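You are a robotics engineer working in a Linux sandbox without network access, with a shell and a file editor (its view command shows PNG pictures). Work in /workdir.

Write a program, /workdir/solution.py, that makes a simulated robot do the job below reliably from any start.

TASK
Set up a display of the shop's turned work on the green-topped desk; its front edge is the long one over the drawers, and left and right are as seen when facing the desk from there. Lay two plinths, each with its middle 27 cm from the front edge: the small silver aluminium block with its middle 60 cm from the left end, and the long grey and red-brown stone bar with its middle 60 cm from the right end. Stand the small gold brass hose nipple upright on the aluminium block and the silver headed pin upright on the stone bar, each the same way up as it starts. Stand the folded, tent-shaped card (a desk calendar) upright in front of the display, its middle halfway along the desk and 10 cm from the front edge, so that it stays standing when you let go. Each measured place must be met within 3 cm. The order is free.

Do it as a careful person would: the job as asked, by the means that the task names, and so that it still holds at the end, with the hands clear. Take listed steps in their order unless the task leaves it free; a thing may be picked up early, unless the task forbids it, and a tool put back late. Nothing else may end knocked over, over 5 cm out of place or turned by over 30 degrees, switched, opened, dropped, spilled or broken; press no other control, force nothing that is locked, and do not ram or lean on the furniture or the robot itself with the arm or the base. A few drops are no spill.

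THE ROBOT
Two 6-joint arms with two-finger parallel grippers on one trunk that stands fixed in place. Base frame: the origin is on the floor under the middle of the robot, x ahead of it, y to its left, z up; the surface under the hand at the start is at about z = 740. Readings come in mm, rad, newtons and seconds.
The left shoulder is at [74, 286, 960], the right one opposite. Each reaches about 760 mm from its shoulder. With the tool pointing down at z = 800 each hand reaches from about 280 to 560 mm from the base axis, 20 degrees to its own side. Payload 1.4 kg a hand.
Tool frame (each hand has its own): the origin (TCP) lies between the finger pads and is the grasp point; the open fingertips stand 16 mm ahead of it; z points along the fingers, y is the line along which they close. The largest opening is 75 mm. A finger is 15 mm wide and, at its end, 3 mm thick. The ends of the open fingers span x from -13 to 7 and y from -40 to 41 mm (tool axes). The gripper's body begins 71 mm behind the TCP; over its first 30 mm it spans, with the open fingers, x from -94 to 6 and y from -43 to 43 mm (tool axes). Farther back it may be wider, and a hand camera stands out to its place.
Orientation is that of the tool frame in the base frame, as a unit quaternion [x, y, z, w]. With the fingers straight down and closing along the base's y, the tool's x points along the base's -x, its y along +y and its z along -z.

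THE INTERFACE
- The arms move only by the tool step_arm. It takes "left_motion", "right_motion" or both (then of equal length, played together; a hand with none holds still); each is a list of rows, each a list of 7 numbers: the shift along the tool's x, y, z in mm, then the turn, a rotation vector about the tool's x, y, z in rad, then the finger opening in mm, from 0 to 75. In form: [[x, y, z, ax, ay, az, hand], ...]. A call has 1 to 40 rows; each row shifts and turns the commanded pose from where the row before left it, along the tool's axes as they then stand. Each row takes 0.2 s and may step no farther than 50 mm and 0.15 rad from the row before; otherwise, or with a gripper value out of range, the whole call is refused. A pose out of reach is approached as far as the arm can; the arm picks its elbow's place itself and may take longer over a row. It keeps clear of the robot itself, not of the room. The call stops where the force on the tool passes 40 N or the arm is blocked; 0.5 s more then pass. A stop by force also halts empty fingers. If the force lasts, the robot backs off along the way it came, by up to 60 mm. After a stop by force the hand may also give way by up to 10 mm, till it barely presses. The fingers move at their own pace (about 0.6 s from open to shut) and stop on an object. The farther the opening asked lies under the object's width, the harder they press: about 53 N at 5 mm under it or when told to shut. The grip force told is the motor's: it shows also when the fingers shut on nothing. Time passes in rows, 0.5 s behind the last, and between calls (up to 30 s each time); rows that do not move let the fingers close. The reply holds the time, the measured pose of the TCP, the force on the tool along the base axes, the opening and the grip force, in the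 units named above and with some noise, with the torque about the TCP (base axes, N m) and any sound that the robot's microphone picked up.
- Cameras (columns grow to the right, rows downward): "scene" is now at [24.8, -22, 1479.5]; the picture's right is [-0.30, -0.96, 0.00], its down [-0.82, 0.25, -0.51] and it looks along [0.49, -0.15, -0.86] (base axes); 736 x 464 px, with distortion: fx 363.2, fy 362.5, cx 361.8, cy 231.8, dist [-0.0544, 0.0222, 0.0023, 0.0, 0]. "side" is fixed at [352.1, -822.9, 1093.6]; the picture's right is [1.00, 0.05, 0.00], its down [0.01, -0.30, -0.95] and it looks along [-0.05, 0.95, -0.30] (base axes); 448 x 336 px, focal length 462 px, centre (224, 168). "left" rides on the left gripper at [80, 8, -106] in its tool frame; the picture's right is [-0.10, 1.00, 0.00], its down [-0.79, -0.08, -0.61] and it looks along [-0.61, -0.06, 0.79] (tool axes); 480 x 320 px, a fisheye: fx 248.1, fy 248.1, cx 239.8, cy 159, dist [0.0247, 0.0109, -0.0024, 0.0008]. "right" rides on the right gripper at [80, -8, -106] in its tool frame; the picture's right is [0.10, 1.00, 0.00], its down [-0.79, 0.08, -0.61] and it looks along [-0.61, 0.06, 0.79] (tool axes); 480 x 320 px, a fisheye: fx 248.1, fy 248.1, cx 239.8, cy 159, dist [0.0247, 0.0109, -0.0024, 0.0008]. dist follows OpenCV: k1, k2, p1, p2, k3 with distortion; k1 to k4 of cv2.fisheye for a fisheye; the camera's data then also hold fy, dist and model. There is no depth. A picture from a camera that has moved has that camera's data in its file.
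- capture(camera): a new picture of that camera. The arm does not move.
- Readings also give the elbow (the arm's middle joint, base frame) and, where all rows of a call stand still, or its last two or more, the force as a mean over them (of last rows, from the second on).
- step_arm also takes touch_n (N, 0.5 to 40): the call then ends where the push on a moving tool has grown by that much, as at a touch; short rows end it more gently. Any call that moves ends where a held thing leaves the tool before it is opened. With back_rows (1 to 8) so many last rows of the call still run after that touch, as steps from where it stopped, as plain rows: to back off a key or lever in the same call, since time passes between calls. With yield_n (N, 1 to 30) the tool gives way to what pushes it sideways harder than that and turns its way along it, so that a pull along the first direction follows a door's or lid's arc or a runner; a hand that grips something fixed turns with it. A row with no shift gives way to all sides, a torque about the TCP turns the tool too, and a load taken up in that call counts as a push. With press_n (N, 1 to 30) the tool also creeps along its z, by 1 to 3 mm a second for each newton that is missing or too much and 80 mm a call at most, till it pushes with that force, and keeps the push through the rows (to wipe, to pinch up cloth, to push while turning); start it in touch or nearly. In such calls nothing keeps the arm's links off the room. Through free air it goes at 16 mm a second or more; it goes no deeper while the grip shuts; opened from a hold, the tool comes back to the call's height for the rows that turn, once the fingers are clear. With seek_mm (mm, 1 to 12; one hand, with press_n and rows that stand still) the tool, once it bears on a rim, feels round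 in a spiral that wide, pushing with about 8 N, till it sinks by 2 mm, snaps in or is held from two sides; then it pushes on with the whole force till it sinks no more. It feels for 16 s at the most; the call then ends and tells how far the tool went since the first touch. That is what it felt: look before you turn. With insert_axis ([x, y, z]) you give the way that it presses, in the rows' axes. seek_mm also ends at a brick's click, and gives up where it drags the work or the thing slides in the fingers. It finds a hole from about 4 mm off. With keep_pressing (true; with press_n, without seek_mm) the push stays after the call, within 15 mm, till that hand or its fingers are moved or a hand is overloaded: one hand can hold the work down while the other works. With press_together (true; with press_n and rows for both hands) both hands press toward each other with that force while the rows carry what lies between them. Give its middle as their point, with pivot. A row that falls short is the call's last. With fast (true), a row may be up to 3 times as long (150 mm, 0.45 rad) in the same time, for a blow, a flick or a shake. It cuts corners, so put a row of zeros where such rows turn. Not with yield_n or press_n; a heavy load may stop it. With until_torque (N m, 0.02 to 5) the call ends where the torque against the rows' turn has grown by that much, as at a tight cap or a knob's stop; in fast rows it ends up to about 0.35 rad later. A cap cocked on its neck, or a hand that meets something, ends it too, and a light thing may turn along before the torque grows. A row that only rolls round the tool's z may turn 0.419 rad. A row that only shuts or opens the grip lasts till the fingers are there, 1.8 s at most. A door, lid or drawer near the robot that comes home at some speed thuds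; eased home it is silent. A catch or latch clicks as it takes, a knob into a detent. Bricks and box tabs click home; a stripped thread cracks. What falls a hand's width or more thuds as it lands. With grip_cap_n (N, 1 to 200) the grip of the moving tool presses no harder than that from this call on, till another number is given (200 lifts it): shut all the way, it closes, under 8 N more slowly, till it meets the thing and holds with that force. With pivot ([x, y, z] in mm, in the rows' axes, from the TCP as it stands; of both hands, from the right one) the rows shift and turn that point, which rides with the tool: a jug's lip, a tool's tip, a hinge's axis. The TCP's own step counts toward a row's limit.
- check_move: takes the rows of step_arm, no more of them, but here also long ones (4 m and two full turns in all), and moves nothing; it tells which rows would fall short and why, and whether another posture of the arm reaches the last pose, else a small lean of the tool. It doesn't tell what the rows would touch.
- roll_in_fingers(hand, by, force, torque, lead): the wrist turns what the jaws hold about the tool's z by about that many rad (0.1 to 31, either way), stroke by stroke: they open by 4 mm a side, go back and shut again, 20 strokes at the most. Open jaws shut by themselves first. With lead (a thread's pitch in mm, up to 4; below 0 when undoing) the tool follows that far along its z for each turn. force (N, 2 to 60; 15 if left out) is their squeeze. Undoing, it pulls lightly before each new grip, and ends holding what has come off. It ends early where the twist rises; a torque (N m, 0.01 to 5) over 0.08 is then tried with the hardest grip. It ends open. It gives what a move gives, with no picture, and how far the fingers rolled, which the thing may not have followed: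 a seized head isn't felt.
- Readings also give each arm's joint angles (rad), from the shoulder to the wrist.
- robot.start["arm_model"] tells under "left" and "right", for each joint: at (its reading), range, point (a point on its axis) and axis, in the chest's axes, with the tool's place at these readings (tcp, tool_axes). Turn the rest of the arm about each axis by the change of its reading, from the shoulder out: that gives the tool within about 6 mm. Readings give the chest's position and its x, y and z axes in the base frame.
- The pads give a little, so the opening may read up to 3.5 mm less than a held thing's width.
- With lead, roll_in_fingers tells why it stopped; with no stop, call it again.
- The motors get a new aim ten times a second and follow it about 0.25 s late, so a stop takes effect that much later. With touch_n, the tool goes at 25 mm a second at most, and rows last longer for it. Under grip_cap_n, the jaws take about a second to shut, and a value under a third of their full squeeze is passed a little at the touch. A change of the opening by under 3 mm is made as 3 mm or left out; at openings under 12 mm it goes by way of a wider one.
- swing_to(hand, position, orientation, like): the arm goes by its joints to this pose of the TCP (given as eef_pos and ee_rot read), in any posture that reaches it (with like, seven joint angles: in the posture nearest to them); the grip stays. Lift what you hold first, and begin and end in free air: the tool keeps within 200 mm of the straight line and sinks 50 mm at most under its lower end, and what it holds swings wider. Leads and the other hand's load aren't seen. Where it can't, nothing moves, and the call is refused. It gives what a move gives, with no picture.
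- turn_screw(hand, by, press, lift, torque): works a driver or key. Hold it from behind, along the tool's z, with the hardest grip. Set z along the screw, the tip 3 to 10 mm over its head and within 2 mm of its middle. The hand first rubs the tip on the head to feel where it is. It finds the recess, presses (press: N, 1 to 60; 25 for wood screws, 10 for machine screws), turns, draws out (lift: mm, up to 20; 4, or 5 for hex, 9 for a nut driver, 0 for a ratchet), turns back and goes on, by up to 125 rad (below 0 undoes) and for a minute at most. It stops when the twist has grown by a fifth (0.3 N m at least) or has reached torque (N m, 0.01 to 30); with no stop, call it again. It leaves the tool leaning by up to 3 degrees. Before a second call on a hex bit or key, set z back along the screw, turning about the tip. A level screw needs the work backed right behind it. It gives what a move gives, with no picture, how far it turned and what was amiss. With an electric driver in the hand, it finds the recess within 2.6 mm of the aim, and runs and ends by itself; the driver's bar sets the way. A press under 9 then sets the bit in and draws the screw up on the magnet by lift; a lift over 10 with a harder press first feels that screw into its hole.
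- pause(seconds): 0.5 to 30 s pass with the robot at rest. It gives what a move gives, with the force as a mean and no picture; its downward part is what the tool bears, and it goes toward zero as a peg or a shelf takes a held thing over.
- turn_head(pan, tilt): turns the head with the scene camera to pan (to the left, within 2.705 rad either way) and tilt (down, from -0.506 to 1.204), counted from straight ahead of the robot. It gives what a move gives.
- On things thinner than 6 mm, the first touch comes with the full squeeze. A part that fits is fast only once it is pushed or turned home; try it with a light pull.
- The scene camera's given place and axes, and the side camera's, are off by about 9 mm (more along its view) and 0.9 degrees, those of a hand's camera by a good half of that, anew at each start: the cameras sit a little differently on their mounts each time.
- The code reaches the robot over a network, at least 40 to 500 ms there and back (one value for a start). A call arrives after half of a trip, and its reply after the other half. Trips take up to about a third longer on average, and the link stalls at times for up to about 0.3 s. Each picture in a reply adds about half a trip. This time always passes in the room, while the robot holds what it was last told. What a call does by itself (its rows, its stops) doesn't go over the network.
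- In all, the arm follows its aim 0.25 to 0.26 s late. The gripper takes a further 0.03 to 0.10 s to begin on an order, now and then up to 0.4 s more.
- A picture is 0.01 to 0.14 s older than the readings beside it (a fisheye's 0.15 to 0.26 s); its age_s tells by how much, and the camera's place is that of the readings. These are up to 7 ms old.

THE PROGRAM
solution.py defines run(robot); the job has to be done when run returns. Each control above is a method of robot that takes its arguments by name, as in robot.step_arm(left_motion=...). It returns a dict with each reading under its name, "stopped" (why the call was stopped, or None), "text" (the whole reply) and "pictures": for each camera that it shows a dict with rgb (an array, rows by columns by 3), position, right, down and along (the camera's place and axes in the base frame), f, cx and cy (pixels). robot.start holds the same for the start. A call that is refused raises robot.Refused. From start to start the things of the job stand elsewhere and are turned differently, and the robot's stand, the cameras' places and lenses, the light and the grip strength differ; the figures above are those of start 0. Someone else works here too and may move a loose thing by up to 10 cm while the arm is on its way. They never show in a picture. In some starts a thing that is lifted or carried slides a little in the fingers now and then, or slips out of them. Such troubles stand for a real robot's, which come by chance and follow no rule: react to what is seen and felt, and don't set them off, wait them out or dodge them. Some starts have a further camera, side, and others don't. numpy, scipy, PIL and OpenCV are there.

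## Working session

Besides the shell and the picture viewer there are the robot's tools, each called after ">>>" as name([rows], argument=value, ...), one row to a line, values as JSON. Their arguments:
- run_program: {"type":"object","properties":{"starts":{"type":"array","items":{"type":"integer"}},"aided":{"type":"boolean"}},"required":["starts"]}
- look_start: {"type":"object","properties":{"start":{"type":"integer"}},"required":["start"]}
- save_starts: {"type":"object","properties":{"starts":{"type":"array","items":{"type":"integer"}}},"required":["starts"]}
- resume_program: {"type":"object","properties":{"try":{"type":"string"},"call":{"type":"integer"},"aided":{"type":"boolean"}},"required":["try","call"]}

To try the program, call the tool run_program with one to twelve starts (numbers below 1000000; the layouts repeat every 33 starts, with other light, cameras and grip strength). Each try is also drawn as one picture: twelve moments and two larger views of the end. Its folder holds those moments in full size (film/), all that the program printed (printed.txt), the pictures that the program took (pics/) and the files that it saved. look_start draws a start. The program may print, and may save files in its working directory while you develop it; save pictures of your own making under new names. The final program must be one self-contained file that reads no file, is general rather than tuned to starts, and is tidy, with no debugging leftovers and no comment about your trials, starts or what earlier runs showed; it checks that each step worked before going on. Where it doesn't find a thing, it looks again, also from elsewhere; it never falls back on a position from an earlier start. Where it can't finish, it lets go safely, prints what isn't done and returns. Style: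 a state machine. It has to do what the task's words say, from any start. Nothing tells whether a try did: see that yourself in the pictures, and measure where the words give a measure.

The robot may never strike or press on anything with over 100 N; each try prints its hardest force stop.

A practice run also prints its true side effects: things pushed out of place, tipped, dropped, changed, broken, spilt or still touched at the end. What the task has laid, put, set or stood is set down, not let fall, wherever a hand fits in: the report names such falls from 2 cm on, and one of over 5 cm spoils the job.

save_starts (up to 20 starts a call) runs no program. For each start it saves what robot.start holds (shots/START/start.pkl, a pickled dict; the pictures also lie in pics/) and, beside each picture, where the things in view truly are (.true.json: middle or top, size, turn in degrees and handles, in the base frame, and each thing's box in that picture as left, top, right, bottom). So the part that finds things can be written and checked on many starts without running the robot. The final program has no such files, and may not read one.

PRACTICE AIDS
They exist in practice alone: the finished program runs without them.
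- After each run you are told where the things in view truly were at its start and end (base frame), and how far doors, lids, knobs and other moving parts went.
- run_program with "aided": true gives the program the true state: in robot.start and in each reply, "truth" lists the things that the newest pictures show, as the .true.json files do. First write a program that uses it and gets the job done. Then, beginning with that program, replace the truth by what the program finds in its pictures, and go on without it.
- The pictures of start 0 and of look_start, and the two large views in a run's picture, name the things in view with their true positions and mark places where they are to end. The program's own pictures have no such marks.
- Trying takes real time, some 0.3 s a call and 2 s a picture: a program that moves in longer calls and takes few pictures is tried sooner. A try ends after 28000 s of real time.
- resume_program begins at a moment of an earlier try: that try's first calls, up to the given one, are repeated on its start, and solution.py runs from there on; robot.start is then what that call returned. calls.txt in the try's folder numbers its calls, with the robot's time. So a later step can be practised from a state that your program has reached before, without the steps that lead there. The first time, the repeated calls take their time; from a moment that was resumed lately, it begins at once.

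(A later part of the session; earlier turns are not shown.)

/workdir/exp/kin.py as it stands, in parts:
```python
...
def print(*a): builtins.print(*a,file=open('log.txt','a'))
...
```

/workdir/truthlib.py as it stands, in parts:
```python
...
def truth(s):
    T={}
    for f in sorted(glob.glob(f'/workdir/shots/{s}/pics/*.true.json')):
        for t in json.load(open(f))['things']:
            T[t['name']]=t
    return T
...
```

```bash
cd /workdir; ls; ls src exp tmp runs; cat src/a_base.py
```

```text
exp
mont.py
pics
runs
shots
solution.py
src
start0
tmp
truthlib.py
exp:
e1.py
e2.py
e3.py
e4.py
kin.py
vis.py

runs:
003_start0
004_start0
004_start1
004_start2
005_start7
006_start3
006_start4
006_start5
006_start6
006_start8
006_start9

src:
a_base.py
b_view.py

tmp:
a.png
b.png
reg.pkl
t.py
v.py
"""Set up a display of turned work on the green-topped desk.

The head camera maps the desk's speckled top, measures its edges and finds the things on it.
The hand cameras are located on that map, which tells where the fingers truly are. A state
machine moves one thing at a time and looks at the whole desk again after every move, until
each thing is seen in its place. Lengths are in mm, angles in rad, poses are 4 x 4 matrices.
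"""

import itertools
import math
from dataclasses import dataclass, replace
from enum import Enum, auto
from functools import cached_property

import cv2
import numpy as np
from scipy import ndimage
from scipy.optimize import least_squares
from scipy.spatial import ConvexHull
from scipy.spatial.transform import Rotation

DESK_Z = 740.0
X, Y, Z = 0, 1, 2
UP = np.array([0.0, 0.0, 1.0])


# ---------------------------------------------------------------- geometry

def shift(offset):
    offset = np.asarray(offset, float)
    pose = np.tile(np.eye(4), offset.shape[:-1] + (1, 1))
    pose[..., :3, 3] = offset
    return pose


def turn(axis, angle):
    angle = np.asarray(angle, float)
    pose = np.tile(np.eye(4), angle.shape + (1, 1))
    a, b = (axis + 1) % 3, (axis + 2) % 3
    pose[..., a, a] = pose[..., b, b] = np.cos(angle)
    pose[..., b, a] = np.sin(angle)
    pose[..., a, b] = -np.sin(angle)
    return pose


def motion(step):
    """The pose given by a shift and a rotation vector."""
    pose = shift(step[:3])
    pose[:3, :3] = Rotation.from_rotvec(step[3:]).as_matrix()
    return pose


def step_between(start, end):
    """The shift and rotation vector, in the axes of start, that lead to end."""
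    pose = np.linalg.solve(start, end)
    return np.r_[pose[:3, 3], Rotation.from_matrix(pose[:3, :3]).as_rotvec()]


def straight(start, end, pace, turn_pace=0.1):
    """Evenly spaced poses after start, up to and including end."""
    step = step_between(start, end)
    count = int(max(norm(step[:3]) / pace, norm(step[3:]) / turn_pace)) + 1
    return [start @ motion(step * (i + 1) / count) for i in range(count)]


def apply(pose, points):
    return points @ np.swapaxes(pose[..., :3, :3], -1, -2) + pose[..., None, :3, 3]


def norm(vectors):
    return np.linalg.norm(vectors, axis=-1)


def unit(vectors):
    return vectors / (norm(vectors)[..., None] + 1e-12)


def blur(image, sigma):
    return cv2.GaussianBlur(np.asarray(image, np.float32), (0, 0), sigma)


def box_distance(points, low, high):
    beyond = np.maximum(low - points, points - high)
    return norm(np.maximum(beyond, 0)) + np.minimum(beyond.max(-1), 0)


def rectangle(x0, x1, y0, y1, z):
    return np.array([[x0, y0, z], [x1, y0, z], [x1, y1, z], [x0, y1, z]], float)


def polygon(radius, corners, z):
    angles = np.arange(corners) * math.tau / corners
    return np.c_[radius * np.sin(angles), radius * np.cos(angles), np.full(corners, z)]


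class Grid:
    """Square cells on the desk's plane, with rows along x and columns along y."""

    def __init__(self, low, high, cell):
        self.low, self.cell = np.array(low, float), cell
        x, y = np.meshgrid(*(np.arange(a, b, cell) for a, b in zip(low, high)), indexing="ij")
        self.points = np.stack([x, y, np.full(x.shape, DESK_Z)], -1).astype(np.float32)
        self.shape = x.shape


class Solid:
    """A convex body spanned by rings of corners. Shiny upright walls mirror the desk, so they
    show only the share `wall` of their own colour."""

    def __init__(self, *rings, wall=1.0):
        self.wall = wall
        self.corners = np.concatenate(rings)
        self.planes = np.unique(ConvexHull(self.corners).equations.round(5), axis=0)
        edges = [pair for ring in rings for pair in zip(ring, np.roll(ring, 1, 0))]
        edges += [pair for lower, upper in zip(rings, rings[1:]) for pair in zip(lower, upper)]
        spacing = max(3.0, np.ptp(self.corners, axis=0).max() / 16)
        points, directions = [], []
        for a, b in edges:
            count = max(1, round(norm(b - a) / spacing))
            points += [a + (b - a) * (i + 0.5) / count for i in range(count)]
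            directions += [unit(b - a)] * count
        self.edge_points, self.edge_directions = np.array(points), np.array(directions)

    def cast(self, pose, eye, rays):
        """How far each ray goes to meet the body (inf if it misses), and the normal there."""
        normals = self.planes[:, :3] @ pose[:3, :3].T
        slope = rays @ normals.T + 1e-12
        depth = -(normals @ (eye - pose[:3, 3]) + self.planes[:, 3]) / slope
        entries = np.where(slope < 0, depth, -np.inf)
        entry, leave = entries.max(1), np.where(slope > 0, depth, np.inf).min(1)
        return np.where((0 < entry) & (entry < leave), entry, np.inf), normals[entries.argmax(1)]


# ---------------------------------------------------------------- the things of the job

@dataclass(frozen=True, eq=False)
class Kind:
    """A thing of the job. Its frame has the origin in the middle of its foot and z up."""
    name: str
    solids: tuple
    colour: str
    symmetry: float             # turn about z after which it looks the same
    widths: tuple               # between the fingers, when they close along its y and its x
    hold_height: float          # of the finger pads over its foot
    squeeze: float              # N
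    fallen_tilt: float = 0.0    # turn about y when it lies on its side; 0 if it cannot topple
    plinth: "Kind" = None

    @cached_property
    def corners(self):
        return np.concatenate([solid.corners for solid in self.solids])

    @cached_property
    def size(self):
        return np.ptp(self.corners, axis=0)

    @property
    def is_turned(self):
        return self.plinth is not None


BLOCK = Kind(
    "aluminium block",
    (Solid(rectangle(-24, 24, -19, 19, 0), rectangle(-24, 24, -19, 19, 20), wall=0.4),),
    "grey", math.pi, widths=(38, 48), hold_height=14, squeeze=200)
STONE = Kind(
    "stone bar",
    (Solid(rectangle(-60, 60, -20, 20, 0), rectangle(-60, 60, -20, 20, 28)),),
    "grey", math.pi, widths=(40,), hold_height=16, squeeze=200)
NIPPLE = Kind(
    "hose nipple",
    (Solid(polygon(13.8, 6, 0), polygon(13.8, 6, 8)), Solid(polygon(8, 16, 8), polygon(8, 16, 30))),
    "gold", math.pi / 3, widths=(16,), hold_height=21, squeeze=200, fallen_tilt=1.75, plinth=BLOCK)
PIN = Kind(
    "headed pin",
    (Solid(polygon(13, 24, 0), polygon(13, 24, 6), wall=0.15),
     Solid(polygon(7, 16, 6), polygon(7, 16, 40), wall=0.35)),
    "grey", 0.0, widths=(14,), hold_height=22, squeeze=200, fallen_tilt=1.75, plinth=STONE)
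CALENDAR = Kind(
    "desk calendar",
    (Solid(rectangle(-65, 65, -42, 42, 0), rectangle(-65, 65, -4, 4, 127)),),
    "card", math.pi, widths=(23,), hold_height=112, squeeze=18)
KINDS = (BLOCK, STONE, NIPPLE, PIN, CALENDAR)


@dataclass(frozen=True)
class Thing:
    """A kind at rest with its middle over (x, y), on a surface at the height floor."""
    kind: Kind
    x: float
    y: float
    yaw: float = 0.0
    fallen: bool = False
    floor: float = DESK_Z

    @property
    def xy(self):
        return np.array([self.x, self.y])

    @property
    def top(self):
        return self.corners[:, Z].max()

    @property
    def corners(self):
        return apply(self.pose, self.kind.corners)

    @property
    def bodies(self):
        return [(solid, self.pose) for solid in self.kind.solids]

    @cached_property
    def pose(self):
        rest = turn(Y, self.kind.fallen_tilt * self.fallen) @ shift(-UP * self.kind.size[Z] / 2)
        sunk = apply(rest, self.kind.corners)[:, Z].min()
        return shift([self.x, self.y, self.floor - sunk]) @ turn(Z, self.yaw) @ rest

    def distance(self, points):
        """A lower bound on how far the points are from the thing."""
        local = apply(np.linalg.inv(self.pose), points)
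        return np.min([
            np.maximum((local @ solid.planes[:, :3].T + solid.planes[:, 3]).max(-1),
                       box_distance(local, solid.corners.min(0), solid.corners.max(0)))
            for solid in self.kind.solids], axis=0)
```

```bash
cd /workdir; cat src/b_view.py; cat truthlib.py mont.py tmp/t.py tmp/v.py
```

```text
# ---------------------------------------------------------------- pictures

DESK_GREEN = 0.095      # log ratio by which the top is greener than a neutral grey
AHEAD = Grid((250, -600), (800, 600), 6)


class View:
    """A picture with its lens and pose. Its colours are measured against the desk's top: grey
    is 0 there and 1 on anything neutral, warm is 0 there and grows toward red."""

    def __init__(self, picture):
        self.told = shift(picture["position"])
        axes = np.column_stack([picture["right"], picture["down"], picture["along"]])
        self.told[:3, :3] = Rotation.from_matrix(axes).as_matrix()
        self.pose = self.told
        self.focal = np.array([picture["f"], picture.get("fy", picture["f"])], np.float32)
        self.centre = np.array([picture["cx"], picture["cy"]], np.float32)
        self.dist = [float(k) for k in picture.get("dist", np.zeros(5))]
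        self.fisheye = picture.get("model") == "fisheye"
        self.screens = []       # bodies of the robot that stand in the picture
        self.fields = {}

        red, green, blue = np.moveaxis(np.log(np.asarray(picture["rgb"], np.float32) + 8), 2, 0)
        self.shade = (red + green + blue) / 3
        hue = np.dstack([green - (red + blue) / 2, red - blue])
        hue -= self.desk_hue(blur(hue, 1.5))
        self.grey, self.warm = -hue[..., 0] / DESK_GREEN, hue[..., 1].copy()

    def desk_hue(self, hue):
        """The commonest greenish hue ahead of the robot."""
        samples, inside = self.sample(hue, AHEAD.points)
        samples = samples[inside] if inside.sum() > 100 else hue.reshape(-1, 2)
        bins = np.arange(0.04, 0.17, 0.005), np.arange(-0.35, 0.5, 0.01)
        counts = blur(np.histogram2d(*samples.T, bins)[0], 1.5)
        i, j = np.unravel_index(counts.argmax(), counts.shape)
        peak = np.array([bins[0][i], bins[1][j]], np.float32)
        near = (np.abs(samples - peak) < (0.025, 0.05)).all(1)
        return np.median(samples[near], axis=0) if near.any() else peak

    @property
    def eye(self):
        return self.pose[:3, 3]

    @cached_property
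    def foreign(self):
        """How unlike the desk's top each pixel is: about 0 on it, 1 or more on other things."""
        sigma = 1.5 if self.fisheye else 1.0
        return np.hypot(blur(self.grey, sigma), blur(self.warm, sigma) / 0.22)

    def cue(self, colour):
        """About 1 where the picture has that colour and 0 on the desk."""
        if colour == "gold":
            return np.clip(self.warm / 0.8, 0, 1) * np.clip(1 - blur(self.grey, 0.7), 0, 1)
        return np.clip(self.grey / (0.75 if colour == "card" else 1), -0.5, 1.2)

    def field(self, colour, sigma):
        if (colour, sigma) not in self.fields:
            self.fields[colour, sigma] = blur(np.dstack([self.cue(colour), self.shade]), sigma)
        return self.fields[colour, sigma]

    def project(self, points):
        pose = self.pose.astype(np.float32)
        x, y, z = np.moveaxis((np.asarray(points, np.float32) - pose[:3, 3]) @ pose[:3, :3], -1, 0)
        k = self.dist
        if self.fisheye:
            radius = np.hypot(x, y) + 1e-6
            angle = np.minimum(np.arctan2(radius, z), 1.6)
            s = angle * angle
            gain = angle * (1 + s * (k[0] + s * (k[1] + s * (k[2] + s * k[3])))) / radius
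            u, v = x * gain, y * gain
        else:
            x, y = (np.clip(a / np.maximum(z, 1e-3), -4, 4) for a in (x, y))
            s = x * x + y * y
            gain = 1 + s * (k[0] + s * (k[1] + s * k[4]))
            u = x * gain + 2 * k[2] * x * y + k[3] * (s + 2 * x * x)
            v = y * gain + 2 * k[3] * x * y + k[2] * (s + 2 * y * y)
        return np.stack([u, v], -1) * self.focal + self.centre

    def contains(self, pixels, margin=1):
        rows, columns = self.shade.shape
        u, v = pixels[..., 0], pixels[..., 1]
        return (margin < u) & (u < columns - 1 - margin) & (margin < v) & (v < rows - 1 - margin)

    def sample(self, image, points, mode=cv2.INTER_LINEAR):
        """The image at a 2-D array of points in space, and which of them it shows."""
        pixels = self.project(points)
        return cv2.remap(image, pixels, None, mode), self.contains(pixels)

    def rays_to(self, points):
        """Unit rays in the camera's own axes."""
        return unit((points - self.eye) @ self.pose[:3, :3])

    def sharp_at(self, points, limit=6.0):
        """Where a pixel covers less than limit mm of the desk."""
        return norm(points - self.eye) ** 2 < limit * self.focal[0] * (self.eye[Z] - DESK_Z)

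    def silhouette(self, bodies, grow=0):
        mask = np.zeros(self.shade.shape, np.uint8)
        for solid, pose in bodies:
            pixels = self.project(apply(pose, np.r_[solid.corners, solid.edge_points]))
            if self.contains(pixels).any():
                cv2.fillConvexPoly(mask, cv2.convexHull(pixels.round().astype(np.int32)), 1)
        return cv2.dilate(mask, np.ones((2 * grow + 1,) * 2, np.uint8)) > 0


def from_above(views, image_of, points, unseen=0.0):
    """The mean over the views of an image of theirs, laid out on the points."""
    total = count = 0
    for view in views:
        values, inside = view.sample(image_of(view), points)
        if view.screens:
            screened = view.silhouette(view.screens, 4).astype(np.float32)
            inside &= (view.sample(screened, points)[0] == 0) & view.sharp_at(points)
        total, count = total + values * inside, count + inside
    return np.where(count > 0, total / np.maximum(count, 1), unseen).astype(np.float32)


# ---------------------------------------------------------------- the desk

def on_desk(pose, rays):
    """Where rays of a camera at that pose meet the desk's plane."""
    rays = rays @ pose[:3, :3].T
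    return pose[:3, 3] + rays * ((DESK_Z - pose[Z, 3]) / rays[:, Z:])


def peak_offset(before, peak, after):
    return (before - after) / (2 * (before + after - 2 * peak) - 1e-9)


class SpeckleMap:
    """The pattern of the desk's top seen from above. Making the head's views agree on it gives
    the error of that camera's mount; matching a hand's view to it gives that camera's pose."""

    grid = Grid((150, -850), (1050, 850), 1.5)

    def __init__(self, head_views):
        self.mount = np.eye(4)
        for search in (20, 4):
            self.fit_mount(head_views, search)
        layers = [self.pattern(view, self.grid.points) for view in head_views]
        cover = sum(valid for _, valid in layers)
        self.image = sum(image for image, _ in layers) / np.maximum(cover, 1)
        self.valid = np.minimum(cover, 1)

    @staticmethod
    def pattern(view, points):
        shade, inside = view.sample(blur(view.shade, 0.8) if view.fisheye else view.shade,
                                    points, cv2.INTER_CUBIC)
        bare = inside & (view.sample(view.foreign, points)[0] < 0.55) & view.sharp_at(points)
        bare = cv2.morphologyEx(bare.astype(np.uint8), cv2.MORPH_CLOSE, np.ones((5, 5)))
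        valid = cv2.erode(bare, np.ones((7, 7))).astype(np.float32)
        fine, coarse = (blur(shade * valid, sigma) / (blur(valid, sigma) + 1e-6)
                        for sigma in (1.2 if view.fisheye else 0.8, 6))
        return (fine - coarse) * valid, valid

    def match(self, points, first, second, search, stride, half=18):
        """Places in the first pattern, and where each is found again in the second."""
        size = 2 * half + 1
        usable = ((cv2.blur(first[1], (size, size)) > 0.65)
                  & (cv2.blur(second[1], (size, size)) > 0.4))
        padded = np.pad(second[0], search)
        here, there = [], []
        for i, j in np.argwhere(usable[half:-half:stride, half:-half:stride]) * stride:
            window = padded[i:i + size + 2 * search, j:j + size + 2 * search]
            fit = cv2.matchTemplate(window, first[0][i:i + size, j:j + size], cv2.TM_CCORR_NORMED)
            a, b = np.unravel_index(fit.argmax(), fit.shape)
            if fit[a, b] > 0.4 and 0 < min(a, b) and max(a, b) < 2 * search:
                moved = (a - search + peak_offset(*fit[a - 1:a + 2, b]),
                         b - search + peak_offset(*fit[a, b - 1:b + 2]), 0)
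                here.append(points[i + half, j + half])
                there.append(here[-1] + np.array(moved) * self.grid.cell)
        return np.reshape(here, (-1, 3)), np.reshape(there, (-1, 3))

    def fit_mount(self, views, search):
        layers = [(view, self.pattern(view, self.grid.points)) for view in views]
        pairs = []
        for (a, first), (b, second) in itertools.combinations(layers, 2):
            here, there = self.match(self.grid.points, first, second, search, 30)
            pairs.append((a.told, a.rays_to(here), b.told, b.rays_to(there)))
        spread = np.array([7.0] * 3 + [0.01] * 3)

        def misfit(error):
            mount = motion(error * spread)
            gaps = [on_desk(a @ mount, p) - on_desk(b @ mount, q) for a, p, b, q in pairs]
            return np.r_[error, np.concatenate(gaps)[:, :2].ravel()]

        guess = step_between(np.eye(4), self.mount) / spread
        self.mount = motion(least_squares(misfit, guess, loss="cauchy", f_scale=search / 4).x * spread)
        for view in views:
            view.pose = view.told @ self.mount

    def locate(self, view):
        """Correct the pose of a hand's view; tell whether that succeeded."""
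        guess = view.pose
        coarse = self.grid.points[::10, ::10]
        shown = np.argwhere(view.contains(view.project(coarse)) & view.sharp_at(coarse))
        if len(shown) < 30:
            return False
        area = tuple(slice(10 * a, 10 * b + 10) for a, b in zip(shown.min(0), shown.max(0)))
        points, known = self.grid.points[area], (self.image[area], self.valid[area])
        stride = int(np.clip(math.sqrt(len(shown)) / 2.5, 6, 18))
        for search, tolerance in ((36, 6.0), (8, 2.0), (3, 1.0)):
            here, there = self.match(points, self.pattern(view, points), known, search, stride)
            if search > 10 and len(here) > 2:
                keep = self.agreeing(view.rays_to(here), view.rays_to(there))
                here, there = here[keep], there[keep]
            if len(here) < 8:
                view.pose = guess
                return False
            errors = self.fit_pose(view, view.rays_to(here), there, guess, tolerance)
        change = step_between(guess, view.pose)
        if (errors < 2).sum() < max(25, len(errors) / 2) or norm(change[:3]) > 45:
            view.pose = guess
            return False
        return True

    @staticmethod
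    def agreeing(rays, wanted):
        """The largest set of matches that a single turn of the camera explains."""
        random = np.random.default_rng(0)
        sets = []
        for _ in range(120):
            pair = random.choice(len(rays), 2, replace=False)
            rotation = Rotation.align_vectors(wanted[pair], rays[pair], weights=(np.inf, 1))[0]
            sets.append(norm(rotation.apply(rays) - wanted) < 0.03)
        return max(sets, key=np.sum)

    @staticmethod
    def fit_pose(view, rays, places, guess, tolerance):
        """Move the view so that the rays meet the places; give the errors left, in pixels."""
        start, spread = view.pose, np.array([10.0] * 3 + [0.05] * 3)

        def misfit(step):
            view.pose = start @ motion(step * spread)
            gaps = (view.rays_to(places) - rays) * view.focal[0]
            return np.r_[(view.eye - guess[:3, 3]) / 10, gaps.ravel()]

        best = least_squares(misfit, np.zeros(6), loss="cauchy", f_scale=tolerance).x
        return norm(misfit(best)[3:].reshape(-1, 3))


class Desk:
    """The desk's top as a rectangle. Its axes point from the front edge, which faces the robot,
    to the back, and from the right end to the left one."""

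    grid = Grid((120, -1000), (1200, 1000), 4)

    def __init__(self, views):
        foreign = from_above(views, lambda view: view.foreign, self.grid.points, unseen=1)
        green = cv2.morphologyEx((foreign < 0.42).astype(np.uint8), cv2.MORPH_OPEN, np.ones((9, 9)))
        labels, count = ndimage.label(green)
        if count == 0:
            raise LookupError("no green top is in view")
        largest = 1 + np.bincount(labels.ravel())[1:].argmax()
        outline = cv2.boxPoints(cv2.minAreaRect(self.grid.points[labels == largest][:, :2].copy()))
        side = outline[1] - outline[0]
        self.yaw = (math.atan2(side[Y], side[X]) + math.pi / 4) % (math.pi / 2) - math.pi / 4
        corners = outline @ self.axes
        self.low, self.high = corners.min(0), corners.max(0)
        if not 1200 < self.length < 1900:
            raise LookupError("the ends of the green top are not in view")
        self.fit_edges(views)

    @property
    def axes(self):
        return turn(Z, self.yaw)[:2, :2]

    @property
    def length(self):
        return self.high[Y] - self.low[Y]

    def edge(self, views, axis, guess, outward, span):
        """Where the top ends along one axis, near guess, within that span of the other axis."""
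        across = guess + outward * np.arange(-30.0, 30.0)
        local = np.stack(np.meshgrid(across, np.arange(*span, 3.0)), -1)
        xy = (local if axis == X else local[..., ::-1]) @ self.axes.T
        points = np.dstack([xy, np.full(xy.shape[:2], DESK_Z)])
        light = from_above(views, lambda view: np.exp(view.shade), points)
        green = 1 - np.minimum(from_above(views, lambda view: view.foreign, points, unseen=1), 1)
        weights = np.maximum(green[:, :15].mean(1) - 0.5, 0) + 1e-6
        light, green = (np.average(a, axis=0, weights=weights) for a in (light, green))
        change = np.abs(np.gradient(light)) / (light[:15].mean() + 1) - 0.25 * np.gradient(green)
        return across[change.argmax()]

    def fit_edges(self, views):
        marks = np.linspace(self.low[Y] + 80, self.high[Y] - 80, 9)
        middles = (marks[1:] + marks[:-1]) / 2
        fronts = np.array([self.edge(views, X, self.low[X], -1, s) for s in zip(marks, marks[1:])])
        slope = np.median((fronts[4:] - fronts[:4]) / (middles[4:] - middles[:4]))
        self.yaw -= slope
        self.low[X] = np.median(fronts - slope * middles)
        span = self.low[X] + 30, self.low[X] + 330
        self.low[Y] = self.edge(views, Y, self.low[Y], -1, span)
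        self.high[Y] = self.edge(views, Y, self.high[Y], 1, span)

    def place(self, from_front, from_right):
        return self.axes @ (self.low + (from_front, from_right))

    def margin(self, points):
        """How far inside the edges the points lie."""
        return -box_distance(points[..., :2] @ self.axes, self.low, self.high)


import json,glob,pickle
def truth(s):
    T={}
    for f in sorted(glob.glob(f'/workdir/shots/{s}/pics/*.true.json')):
        for t in json.load(open(f))['things']:
            T[t['name']]=t
    return T
def start(s): return pickle.load(open(f'/workdir/shots/{s}/start.pkl','rb'))
import sys,cv2,numpy as np
def mont(files,out,cols=2,scale=1.0,labels=None):
    ims=[cv2.imread(f) if isinstance(f,str) else f for f in files]
    h=max(i.shape[0] for i in ims); w=max(i.shape[1] for i in ims)
    rows=(len(ims)+cols-1)//cols
    M=np.zeros((rows*h,cols*w,3),np.uint8)
    for k,i in enumerate(ims):
        i=i.copy()
        lab=labels[k] if labels else (files[k][-28:] if isinstance(files[k],str) else '')
        cv2.putText(i,str(lab),(3,12),0,0.4,(0,255,255),1)
        M[k//cols*h:k//cols*h+i.shape[0],k%cols*w:k%cols*w+i.shape[1]]=i
    if scale!=1: M=cv2.resize(M,None,fx=scale,fy=scale,interpolation=cv2.INTER_CUBIC if scale>1 else cv2.INTER_AREA)
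    cv2.imwrite(out,M)
if __name__=='__main__':
    mont(sys.argv[4:],sys.argv[1],int(sys.argv[2]),float(sys.argv[3]))
import sys,pickle,time,glob; sys.path[:0]=['/workdir']
exec(open('src/a_base.py').read()+open('src/b_view.py').read())
np.set_printoptions(precision=1,suppress=True,linewidth=170)
for f in sorted(glob.glob('runs/00[456]*/log.pkl')):
    L=pickle.load(open(f,'rb')); t=time.time()
    V=[View(l['pic']) for l in L if l['tag']=='survey']; t1=time.time()
    M=SpeckleMap(V); t2=time.time(); D=Desk(V); t3=time.time()
    top=np.array(L[0]['T']['order desk top']['top'][:2])
    H=[View(l['pic']) for l in L if l['cam'] in('left','right')]; t4=time.time()
    okk=[M.locate(v) for v in H]
    print(f[5:15],D.place(270,600)-top-[-55,-100],D.place(270,D.length-600)-top-[-55,100],D.high-D.low,round(np.degrees(D.yaw),2),sum(okk),len(okk),np.array([t1-t,t2-t1,t3-t2,(time.time()-t4)/len(H)]))
import sys,pickle; sys.path[:0]=['/workdir']
from mont import *
L=pickle.load(open(sys.argv[1]+'/log.pkl','rb'))
idx=[int(a) for a in sys.argv[4:]]
mont([L[i]['pic']['rgb'][...,::-1].copy() for i in idx],'/workdir/tmp/a.png',int(sys.argv[2]),float(sys.argv[3]),[f"{i} {L[i]['cam']} {L[i]['tag']}" for i in idx])
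```

```bash
cd /workdir; cat exp/kin.py; cat exp/e4.py
```

```text
import math, pickle, time
import numpy as np
from scipy.spatial.transform import Rotation as Rot

def rotv(v): return Rot.from_rotvec(v).as_matrix()
def rz(a): return rotv([0,0,a])
def ry(a): return rotv([0,a,0])
def rx(a): return rotv([a,0,0])
DOWN=np.diag([-1.,1.,-1.])
def tool_rot(yaw,lean): return rz(yaw)@ry(-lean)@DOWN

def fk(model,q,chest=np.array([0,0,960.])):
    R=np.eye(3); t=np.zeros(3); pts=[]; axs=[]
    for a,p,q0,qi in zip(model['axis'],model['point'],model['at'],q):
        a=np.array(a); p=np.array(p)
        pts.append(R@p+t+chest); axs.append(R@a)
        r=rotv(a*(qi-q0))
        t=R@(p-r@p)+t; R=R@r
    return R@np.array(model['tcp'])+t+chest, R@np.array(model['tool_axes']).T, np.array(pts), np.array(axs)

SIGN={'left':1,'right':-1}
LO=np.array([-2.58309,-1.53589,0.03491,-1.53589,0.03491,-2.05949]); HI=np.array([3.01942,2.05949,3.05433,1.53589,3.10669,2.05949])
def ik(side,p,R):
    s=SIGN[side]
    w=np.asarray(p)-R@np.array([44.,0,166.3])-np.array([60,300*s,960.])
    a=math.atan2(w[1],w[0])
    M=rz(-a)@R@ry(-np.pi/2)
    pitch=math.atan2(-M[2,0],M[0,0]); yaw=math.asin(M[1,0]); roll=math.atan2(-M[1,2],M[1,1])
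    r=math.hypot(w[0],w[1])-20-74*math.cos(pitch); h=w[2]+74*math.sin(pitch)
    d=math.hypot(r,h); L1=264; L2=math.hypot(245,60)
    if d>L1+L2: return None,L1+L2-d
    q2=math.atan2(r,h)-math.acos((L1*L1+d*d-L2*L2)/(2*L1*d))
    bend=math.pi-math.acos((L1*L1+L2*L2-d*d)/(2*L1*L2))
    q3=bend+math.atan2(60,245)
    q=np.array([-s*a,q2,q3,pitch-q2-(q3-np.pi/2),np.pi/2+s*yaw,-s*roll])
    return q,L1+L2-d
def ok(side,p,R,m=6):
    q,sl=ik(side,p,R)
    return q is not None and sl>m and (q>LO+0.03).all() and (q<HI-0.03).all()

import builtins
def print(*a): builtins.print(*a,file=open('log.txt','a'))
class Rig:
    def __init__(s,robot):
        s.robot=robot; s.r=robot.start; s.log=[]; s.open={'left':75,'right':75}; s.T={}; s.upd(robot.start); s.cmd={k:s.pose(k) for k in SIGN}
    def upd(s,r):
        for t in r.get('truth') or []: s.T[t['name']]=t
        if 'time' in r: s.r=r
        return r
    def pose(s,side): return np.array(s.r[side+'_eef_pos']),Rot.from_quat(s.r[side+'_ee_rot']).as_matrix()
    def move(s,side,p,R,op=None,step=25,frm=None,**kw):
        p0,R0=s.cmd[side]; p=np.array(p,float)
        if op is not None: s.open[side]=op
        rv=Rot.from_matrix(R0.T@R).as_rotvec()
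        n=min(40,int(max(np.linalg.norm(p-p0)/step,np.linalg.norm(rv)/0.1))+1)
        rows=[list((R0@rotv(rv*i/n)).T@(p-p0)/n)+list(rv/n)+[s.open[side]] for i in range(n)]
        r=s.upd(s.robot.step_arm(**{side+'_motion':[[float(x) for x in w] for w in rows]},**kw))
        p1,R1=s.pose(side); s.cmd[side]=(p1,R1) if r['stopped'] else (p,R)
        print('move',side,p.round(0),'err',(p1-p).round(1),np.degrees(Rot.from_matrix(R1@R.T).as_rotvec()).round(1),'F',r[side+'_contact_force'],'op',r[side+'_opening'],r[side+'_finger_force'],r['stopped'],[l for l in r['text'].split('\n') if 'sound' in l or 'hear' in l])
        return r
    def swing(s,side,p,R):
        r=s.upd(s.robot.swing_to(hand=side,position=[float(x) for x in p],orientation=[float(x) for x in Rot.from_matrix(R).as_quat()]))
        p1,R1=s.pose(side); s.cmd[side]=(np.array(p,float),R)
        print('swing',side,np.round(p),'err',(p1-p).round(1),np.degrees(Rot.from_matrix(R1@R.T).as_rotvec()).round(1),'F',r[side+'_contact_force'],r['stopped'])
    def park(s,side): s.swing(side,[60,SIGN[side]*520,980],tool_rot(SIGN[side]*1.57,0))
    def shot(s,cam,tag=''):
        r=s.upd(s.robot.capture(camera=cam))
        s.log.append(dict(cam=cam,tag=tag,pic=r['pictures'][cam],r={k:v for k,v in s.r.items() if k not in('pictures','truth','text')},T=dict(s.T)))
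        return r['pictures'][cam]
    def head(s,pan,tilt): s.upd(s.robot.turn_head(pan=pan,tilt=tilt))
    def save(s): pickle.dump(s.log,open('log.pkl','wb'))
def run(robot):
    g=Rig(robot)
    try: go(g)
    finally: g.save()
def true_pose(g,side,M,tag=''):
    v=View(g.shot(side,tag)); q=register(v,M); p,R=g.pose(side); dR=v.R@v.R0.T
    print('reg',q,(v.p+dR@(p-v.p0)).round(1))
    return v.p+dR@(p-v.p0),dR@R
def go(g):
    import os
    k=int(os.getcwd().split('start')[-1])
    depth,cap={3:(8,200),4:(8,15),5:(2,15),6:(16,15),8:(8,6),9:(-4,25)}[k]
    for side in SIGN: g.park(side)
    V=[]
    for pan,tilt in ((0.6,0.9),(0,0.7),(-0.6,0.9),(0,1.1)):
        g.head(pan,tilt); V.append(View(g.shot('scene','survey')))
    calib2(V); M=fuse(V)
    side='left'
    g.swing(side,[330,200,970],tool_rot(-0.3,0.2))
    c=np.array(g.T['desk calendar']['centre']); top=c+[0,0,65]
    def rep(tag):
        g.shot(side,tag); g.shot('side',tag); t=g.T['desk calendar']; print('   ==',tag,t['centre'],t['size'],t['yaw'],t['tilt'],t['foot_top_z'])
    R=tool_rot(-1.571,0.15); p=top+[0,0,45]
    g.move(side,p,R,op=50)
    tp,tR=true_pose(g,side,M)
    p=p+(p-tp); R=R@tR.T@R
    g.move(side,p,R)
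    tp,tR=true_pose(g,side,M)
    p=p+top-[0,0,depth]-tp
    g.move(side,p,R,step=10); true_pose(g,side,M)
    g.move(side,p,R,op=0,grip_cap_n=cap); g.move(side,p,R); rep('shut')
    g.move(side,p+[0,0,22],R,step=6); rep('lift')
    goal=np.array(g.T['order desk top']['top'])+[-225,0,0]; d=goal-c; d[2]=0
    d=np.array([20,0,0.])
    g.move(side,p+[0,0,22]+d,R,step=15); rep('moved')
    g.move(side,p+[0,0,4]+d,R,step=6); rep('low')
    for dz in (1,-2,-5,-8):
        g.move(side,p+[0,0,dz]+d,R,step=6)
    rep('down')
    g.move(side,*g.cmd[side],op=50); rep('open')
    g.move(side,p+[0,0,60]+d,R); rep('away')
```

View /workdir/start0/pics/000_scene.png

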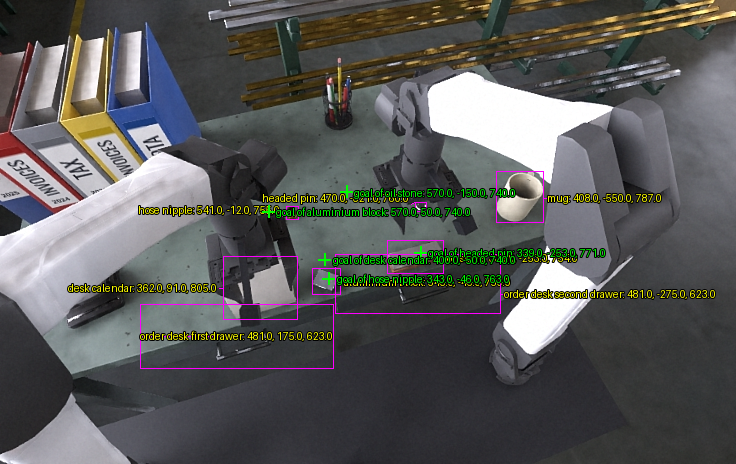

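```bash
cd /workdir; python - <<'E'
import pickle,glob
for f in sorted(glob.glob('runs/00[456]*/log.pkl')):
    L=pickle.load(open(f,'rb'))
    print(f,[ (i,l['cam'][0]+l['cam'][1],l['tag'][:4]) for i,l in enumerate(L)][:0], len(L), ''.join(l['cam'][0] if l['cam']!='side' else 'x' for l in L))
print(L[0]['T']['headed pin'])
print(L[0]['T'].keys())
from truthlib import *
import numpy as np
for s in range(33):
    T=truth(s)
    c=np.array(T['order desk top']['top'][:2])
    print(s,c.astype(int),*[ (n.split()[-1][:3]+str(np.array(T[n]['centre'][:2]).round().astype(int).tolist())+str(int(T[n]['yaw']))) if n in T else n+'?' for n in ('aluminium block','oil stone','hose nipple','headed pin','desk calendar')], [ (n,np.array(T[n]['centre'][:2]).round().astype(int).tolist()) for n in T if 'mug' in n])
E
python tmp/v.py runs/004_start0 2 1.0 0 1 2 3
```

```text
runs/004_start0/log.pkl [] 44 ssssllslslslslslslslslllrrsrsrsrsrsrsrsrsrrr
runs/004_start1/log.pkl [] 44 ssssllslslslslslslslslllrrsrsrsrsrsrsrsrsrrr
runs/004_start2/log.pkl [] 44 ssssllslslslslslslslslllrrsrsrsrsrsrsrsrsrrr
runs/005_start7/log.pkl [] 24 ssssssssrrrrrrrrlxlxlxlx
runs/006_start3/log.pkl [] 21 ssssllllxlxlxlxlxlxlx
runs/006_start4/log.pkl [] 21 ssssllllxlxlxlxlxlxlx
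runs/006_start5/log.pkl [] 21 ssssllllxlxlxlxlxlxlx
runs/006_start6/log.pkl [] 21 ssssllllxlxlxlxlxlxlx
runs/006_start8/log.pkl [] 21 ssssllllxlxlxlxlxlxlx
runs/006_start9/log.pkl [] 21 ssssllllxlxlxlxlxlxlx
{'name': 'headed pin', 'centre': [575.0, -282.0, 760.0], 'size': [26.0, 26.0, 40.0], 'yaw': -136.0, 'tilt': 0, 'foot_top_z': [740.0, 780.0]}
dict_keys(['aluminium block', 'order desk top', 'oil stone', 'hose nipple', 'headed pin', 'desk calendar', 'order desk first drawer', 'order desk second drawer', 'ring binder', 'mug', 'hole punch lever', 'pencil', 'pen', 'hole punch'])
0 [630 -50] blo[343, -46]51 sto[339, -253]90 nip[541, -12]141 pin[470, -321]93 cal[362, 91]90 [('mug', [408, -550])]
1 [530   0] blo[350, 20]-7 sto[348, -82]90 nip[594, -45]175 pin[503, -391]-15 cal[338, 341]90 [('mug', [447, -500])]
2 [630   0] blo[464, 22]118 sto[470, -106]90 nip[607, 15]56 pin[615, -404]5 cal[390, 239]90 [('mug', [533, -500])]
3 [580 -50] blo[319, -114]7 sto[341, -367]90 nip[357, -168]-24 pin[509, -460]60 cal[350, 63]90 [('mug', [410, -641])]
4 [630   0] blo[344, 28]-155 sto[348, -89]90 nip[334, 108]-12 pin[385, -180]-12 cal[443, 200]90 [('mug', [403, -500])]
5 [580  50] blo[366, 148]3 sto[344, -87]90 nip[402, -5]135 pin[463, -302]-110 cal[449, 387]90 [('mug', [410, -482])]
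6 [630  50] blo[427, 114]-164 sto[428, -162]90 nip[501, 114]5 pin[613, -154]-118 cal[518, 255]90 [('mug', [504, -450])]
7 [530   0] blo[286, -133]64 sto[291, -313]90 nip[460, -190]149 pin[411, -360]38 cal[345, 210]90 [('mug', [360, -632])]
8 [530   0] blo[267, 20]111 sto[283, -165]90 nip[336, -121]115 pin[544, -324]-48 cal[412, 256]90 [('mug', [360, -601])]
9 [530   0] blo[363, -32]80 sto[359, -150]90 nip[577, 89]21 pin[575, -282]-136 cal[390, 225]90 [('mug', [456, -500])]
10 [580   0] blo[303, -75]0 sto[315, -216]90 nip[452, -229]-25 pin[548, -290]-46 cal[306, 123]90 []
11 [630   0] blo[339, 29]155 sto[331, -148]90 nip[440, -72]153 pin[392, -212]136 cal[470, 231]90 [('mug', [400, -500])]
12 [530   0] blo[287, 31]57 sto[276, -216]90 nip[268, -77]40 pin[446, -260]-51 cal[344, 276]90 []
13 [580  50] blo[349, 95]-34 sto[332, -94]90 nip[511, 73]161 pin[605, -266]113 cal[340, 266]90 [('mug', [410, -516])]
14 [630  50] blo[345, -72]68 sto[362, -176]90 nip[487, -230]-57 pin[587, -238]57 cal[485, 278]90 [('mug', [460, -577])]
15 [630   0] blo[412, 68]-23 sto[415, -33]90 nip[499, 53]-175 pin[430, -344]140 cal[558, 232]90 [('mug', [497, -500])]
16 [580 -50] blo[409, 41]135 sto[380, -144]90 nip[427, -34]-62 pin[678, -362]-53 cal[457, 229]90 [('mug', [493, -550])]
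17 [630   0] blo[449, 124]91 sto[470, -55]90 nip[508, 110]-23 pin[572, -316]-113 cal[499, 356]90 []
18 [580   0] blo[377, 34]-99 sto[385, -77]90 nip[422, 94]0 pin[586, -210]-78 cal[346, 309]90 []
19 [580 -50] blo[354, 64]92 sto[362, -184]90 nip[525, 120]34 pin[426, -258]67 cal[382, 204]90 [('mug', [410, -483])]
20 [580   0] blo[349, -52]-157 sto[325, -201]90 nip[396, 22]-35 pin[431, -239]-166 cal[296, 248]90 [('mug', [410, -567])]
21 [530  50] blo[301, 134]137 sto[326, -107]90 nip[390, 89]-33 pin[440, -276]89 cal[425, 304]90 []
22 [580   0] blo[318, -83]138 sto[310, -318]90 nip[395, -132]88 pin[556, -416]142 cal[459, 246]90 [('mug', [410, -614])]
23 [530   0] blo[249, 128]-68 sto[230, -76]90 nip[359, -40]177 pin[250, -187]-5 cal[279, 350]90 [('mug', [307, -500])]
24 [580  50] blo[336, 177]-157 sto[351, -71]90 nip[293, 103]-85 pin[342, -167]-167 cal[383, 374]90 [('mug', [410, -411])]
25 [580   0] blo[341, -2]89 sto[344, -121]90 nip[284, -82]71 pin[439, -353]57 cal[442, 165]90 [('mug', [410, -559])]
26 [580  50] blo[345, 134]-57 sto[346, 12]90 nip[404, 153]-9 pin[443, -205]-47 cal[367, 355]90 [('mug', [410, -385])]
27 [530   0] blo[383, 135]-95 sto[408, -132]90 nip[536, 91]131 pin[449, -368]2 cal[388, 297]90 [('mug', [433, -500])]
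28 [580  50] blo[397, 170]56 sto[419, -13]90 nip[487, 63]134 pin[565, -144]71 cal[528, 257]90 [('mug', [516, -450])]
29 [580  50] blo[306, 54]137 sto[291, -180]90 nip[463, 124]179 pin[351, -214]129 cal[286, 166]90 [('mug', [364, -450])]
30 [530  50] blo[276, -119]167 sto[253, -314]90 nip[371, -127]67 pin[481, -299]10 cal[329, 258]90 [('mug', [360, -591])]
31 [630   0] blo[489, 26]18 sto[481, -241]90 nip[629, 108]7 pin[715, -316]169 cal[504, 215]90 [('mug', [567, -500])]
32 [630 -50] blo[390, -55]-108 sto[403, -173]90 nip[461, -77]-6 pin[386, -357]65 cal[351, 166]90 []
```

View /workdir/tmp/a.png

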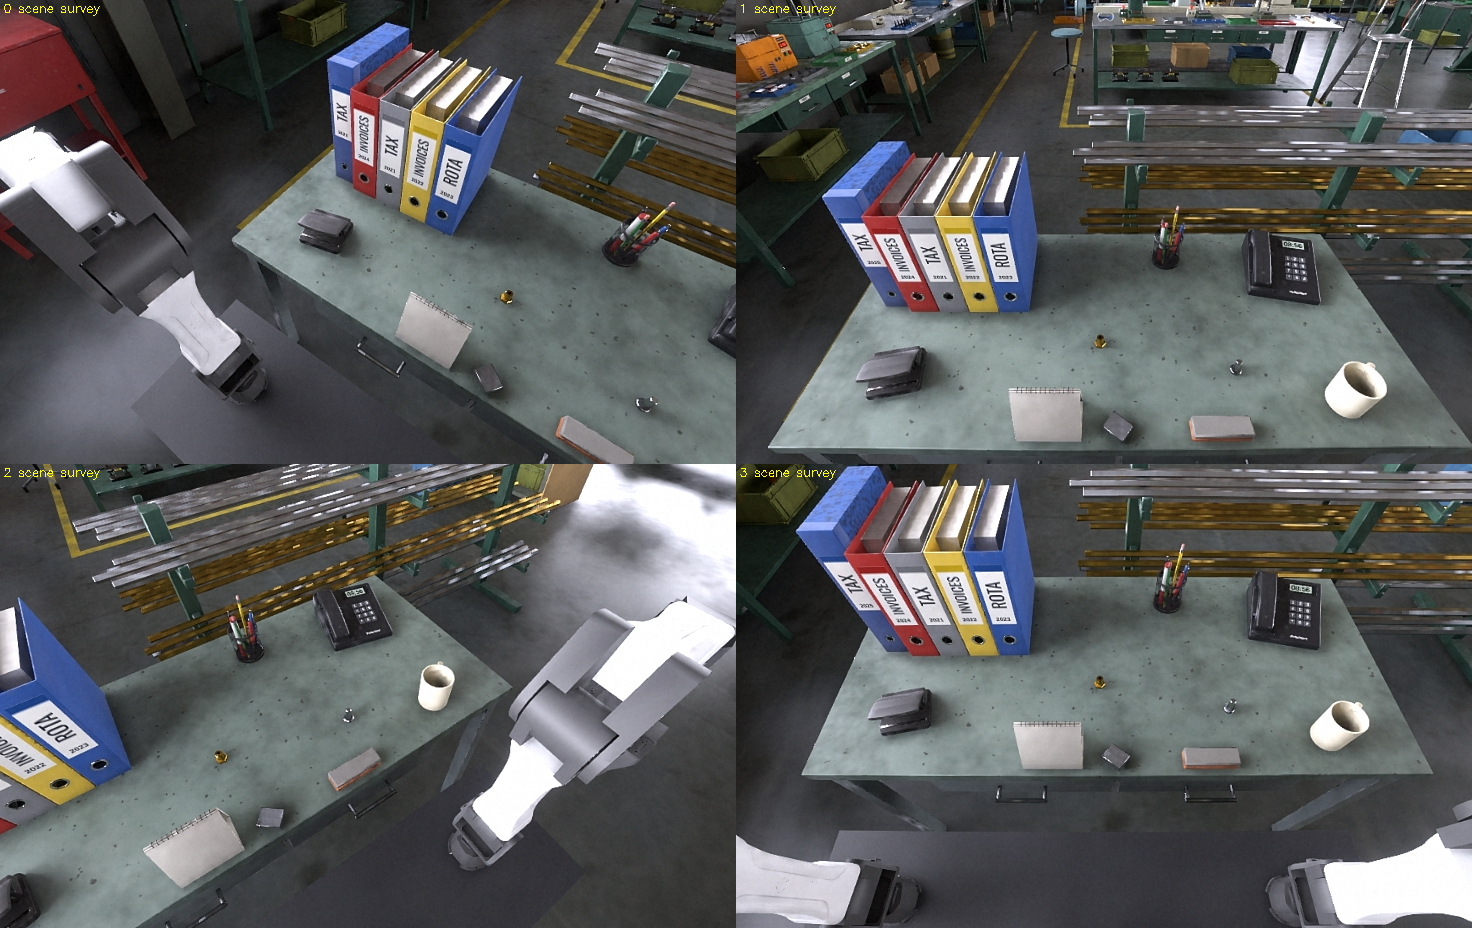

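```bash
cd /workdir; python tmp/v.py runs/005_start7 3 1.0 8 9 11 12 13 15 16 18 20
```

```text
(no output)
```

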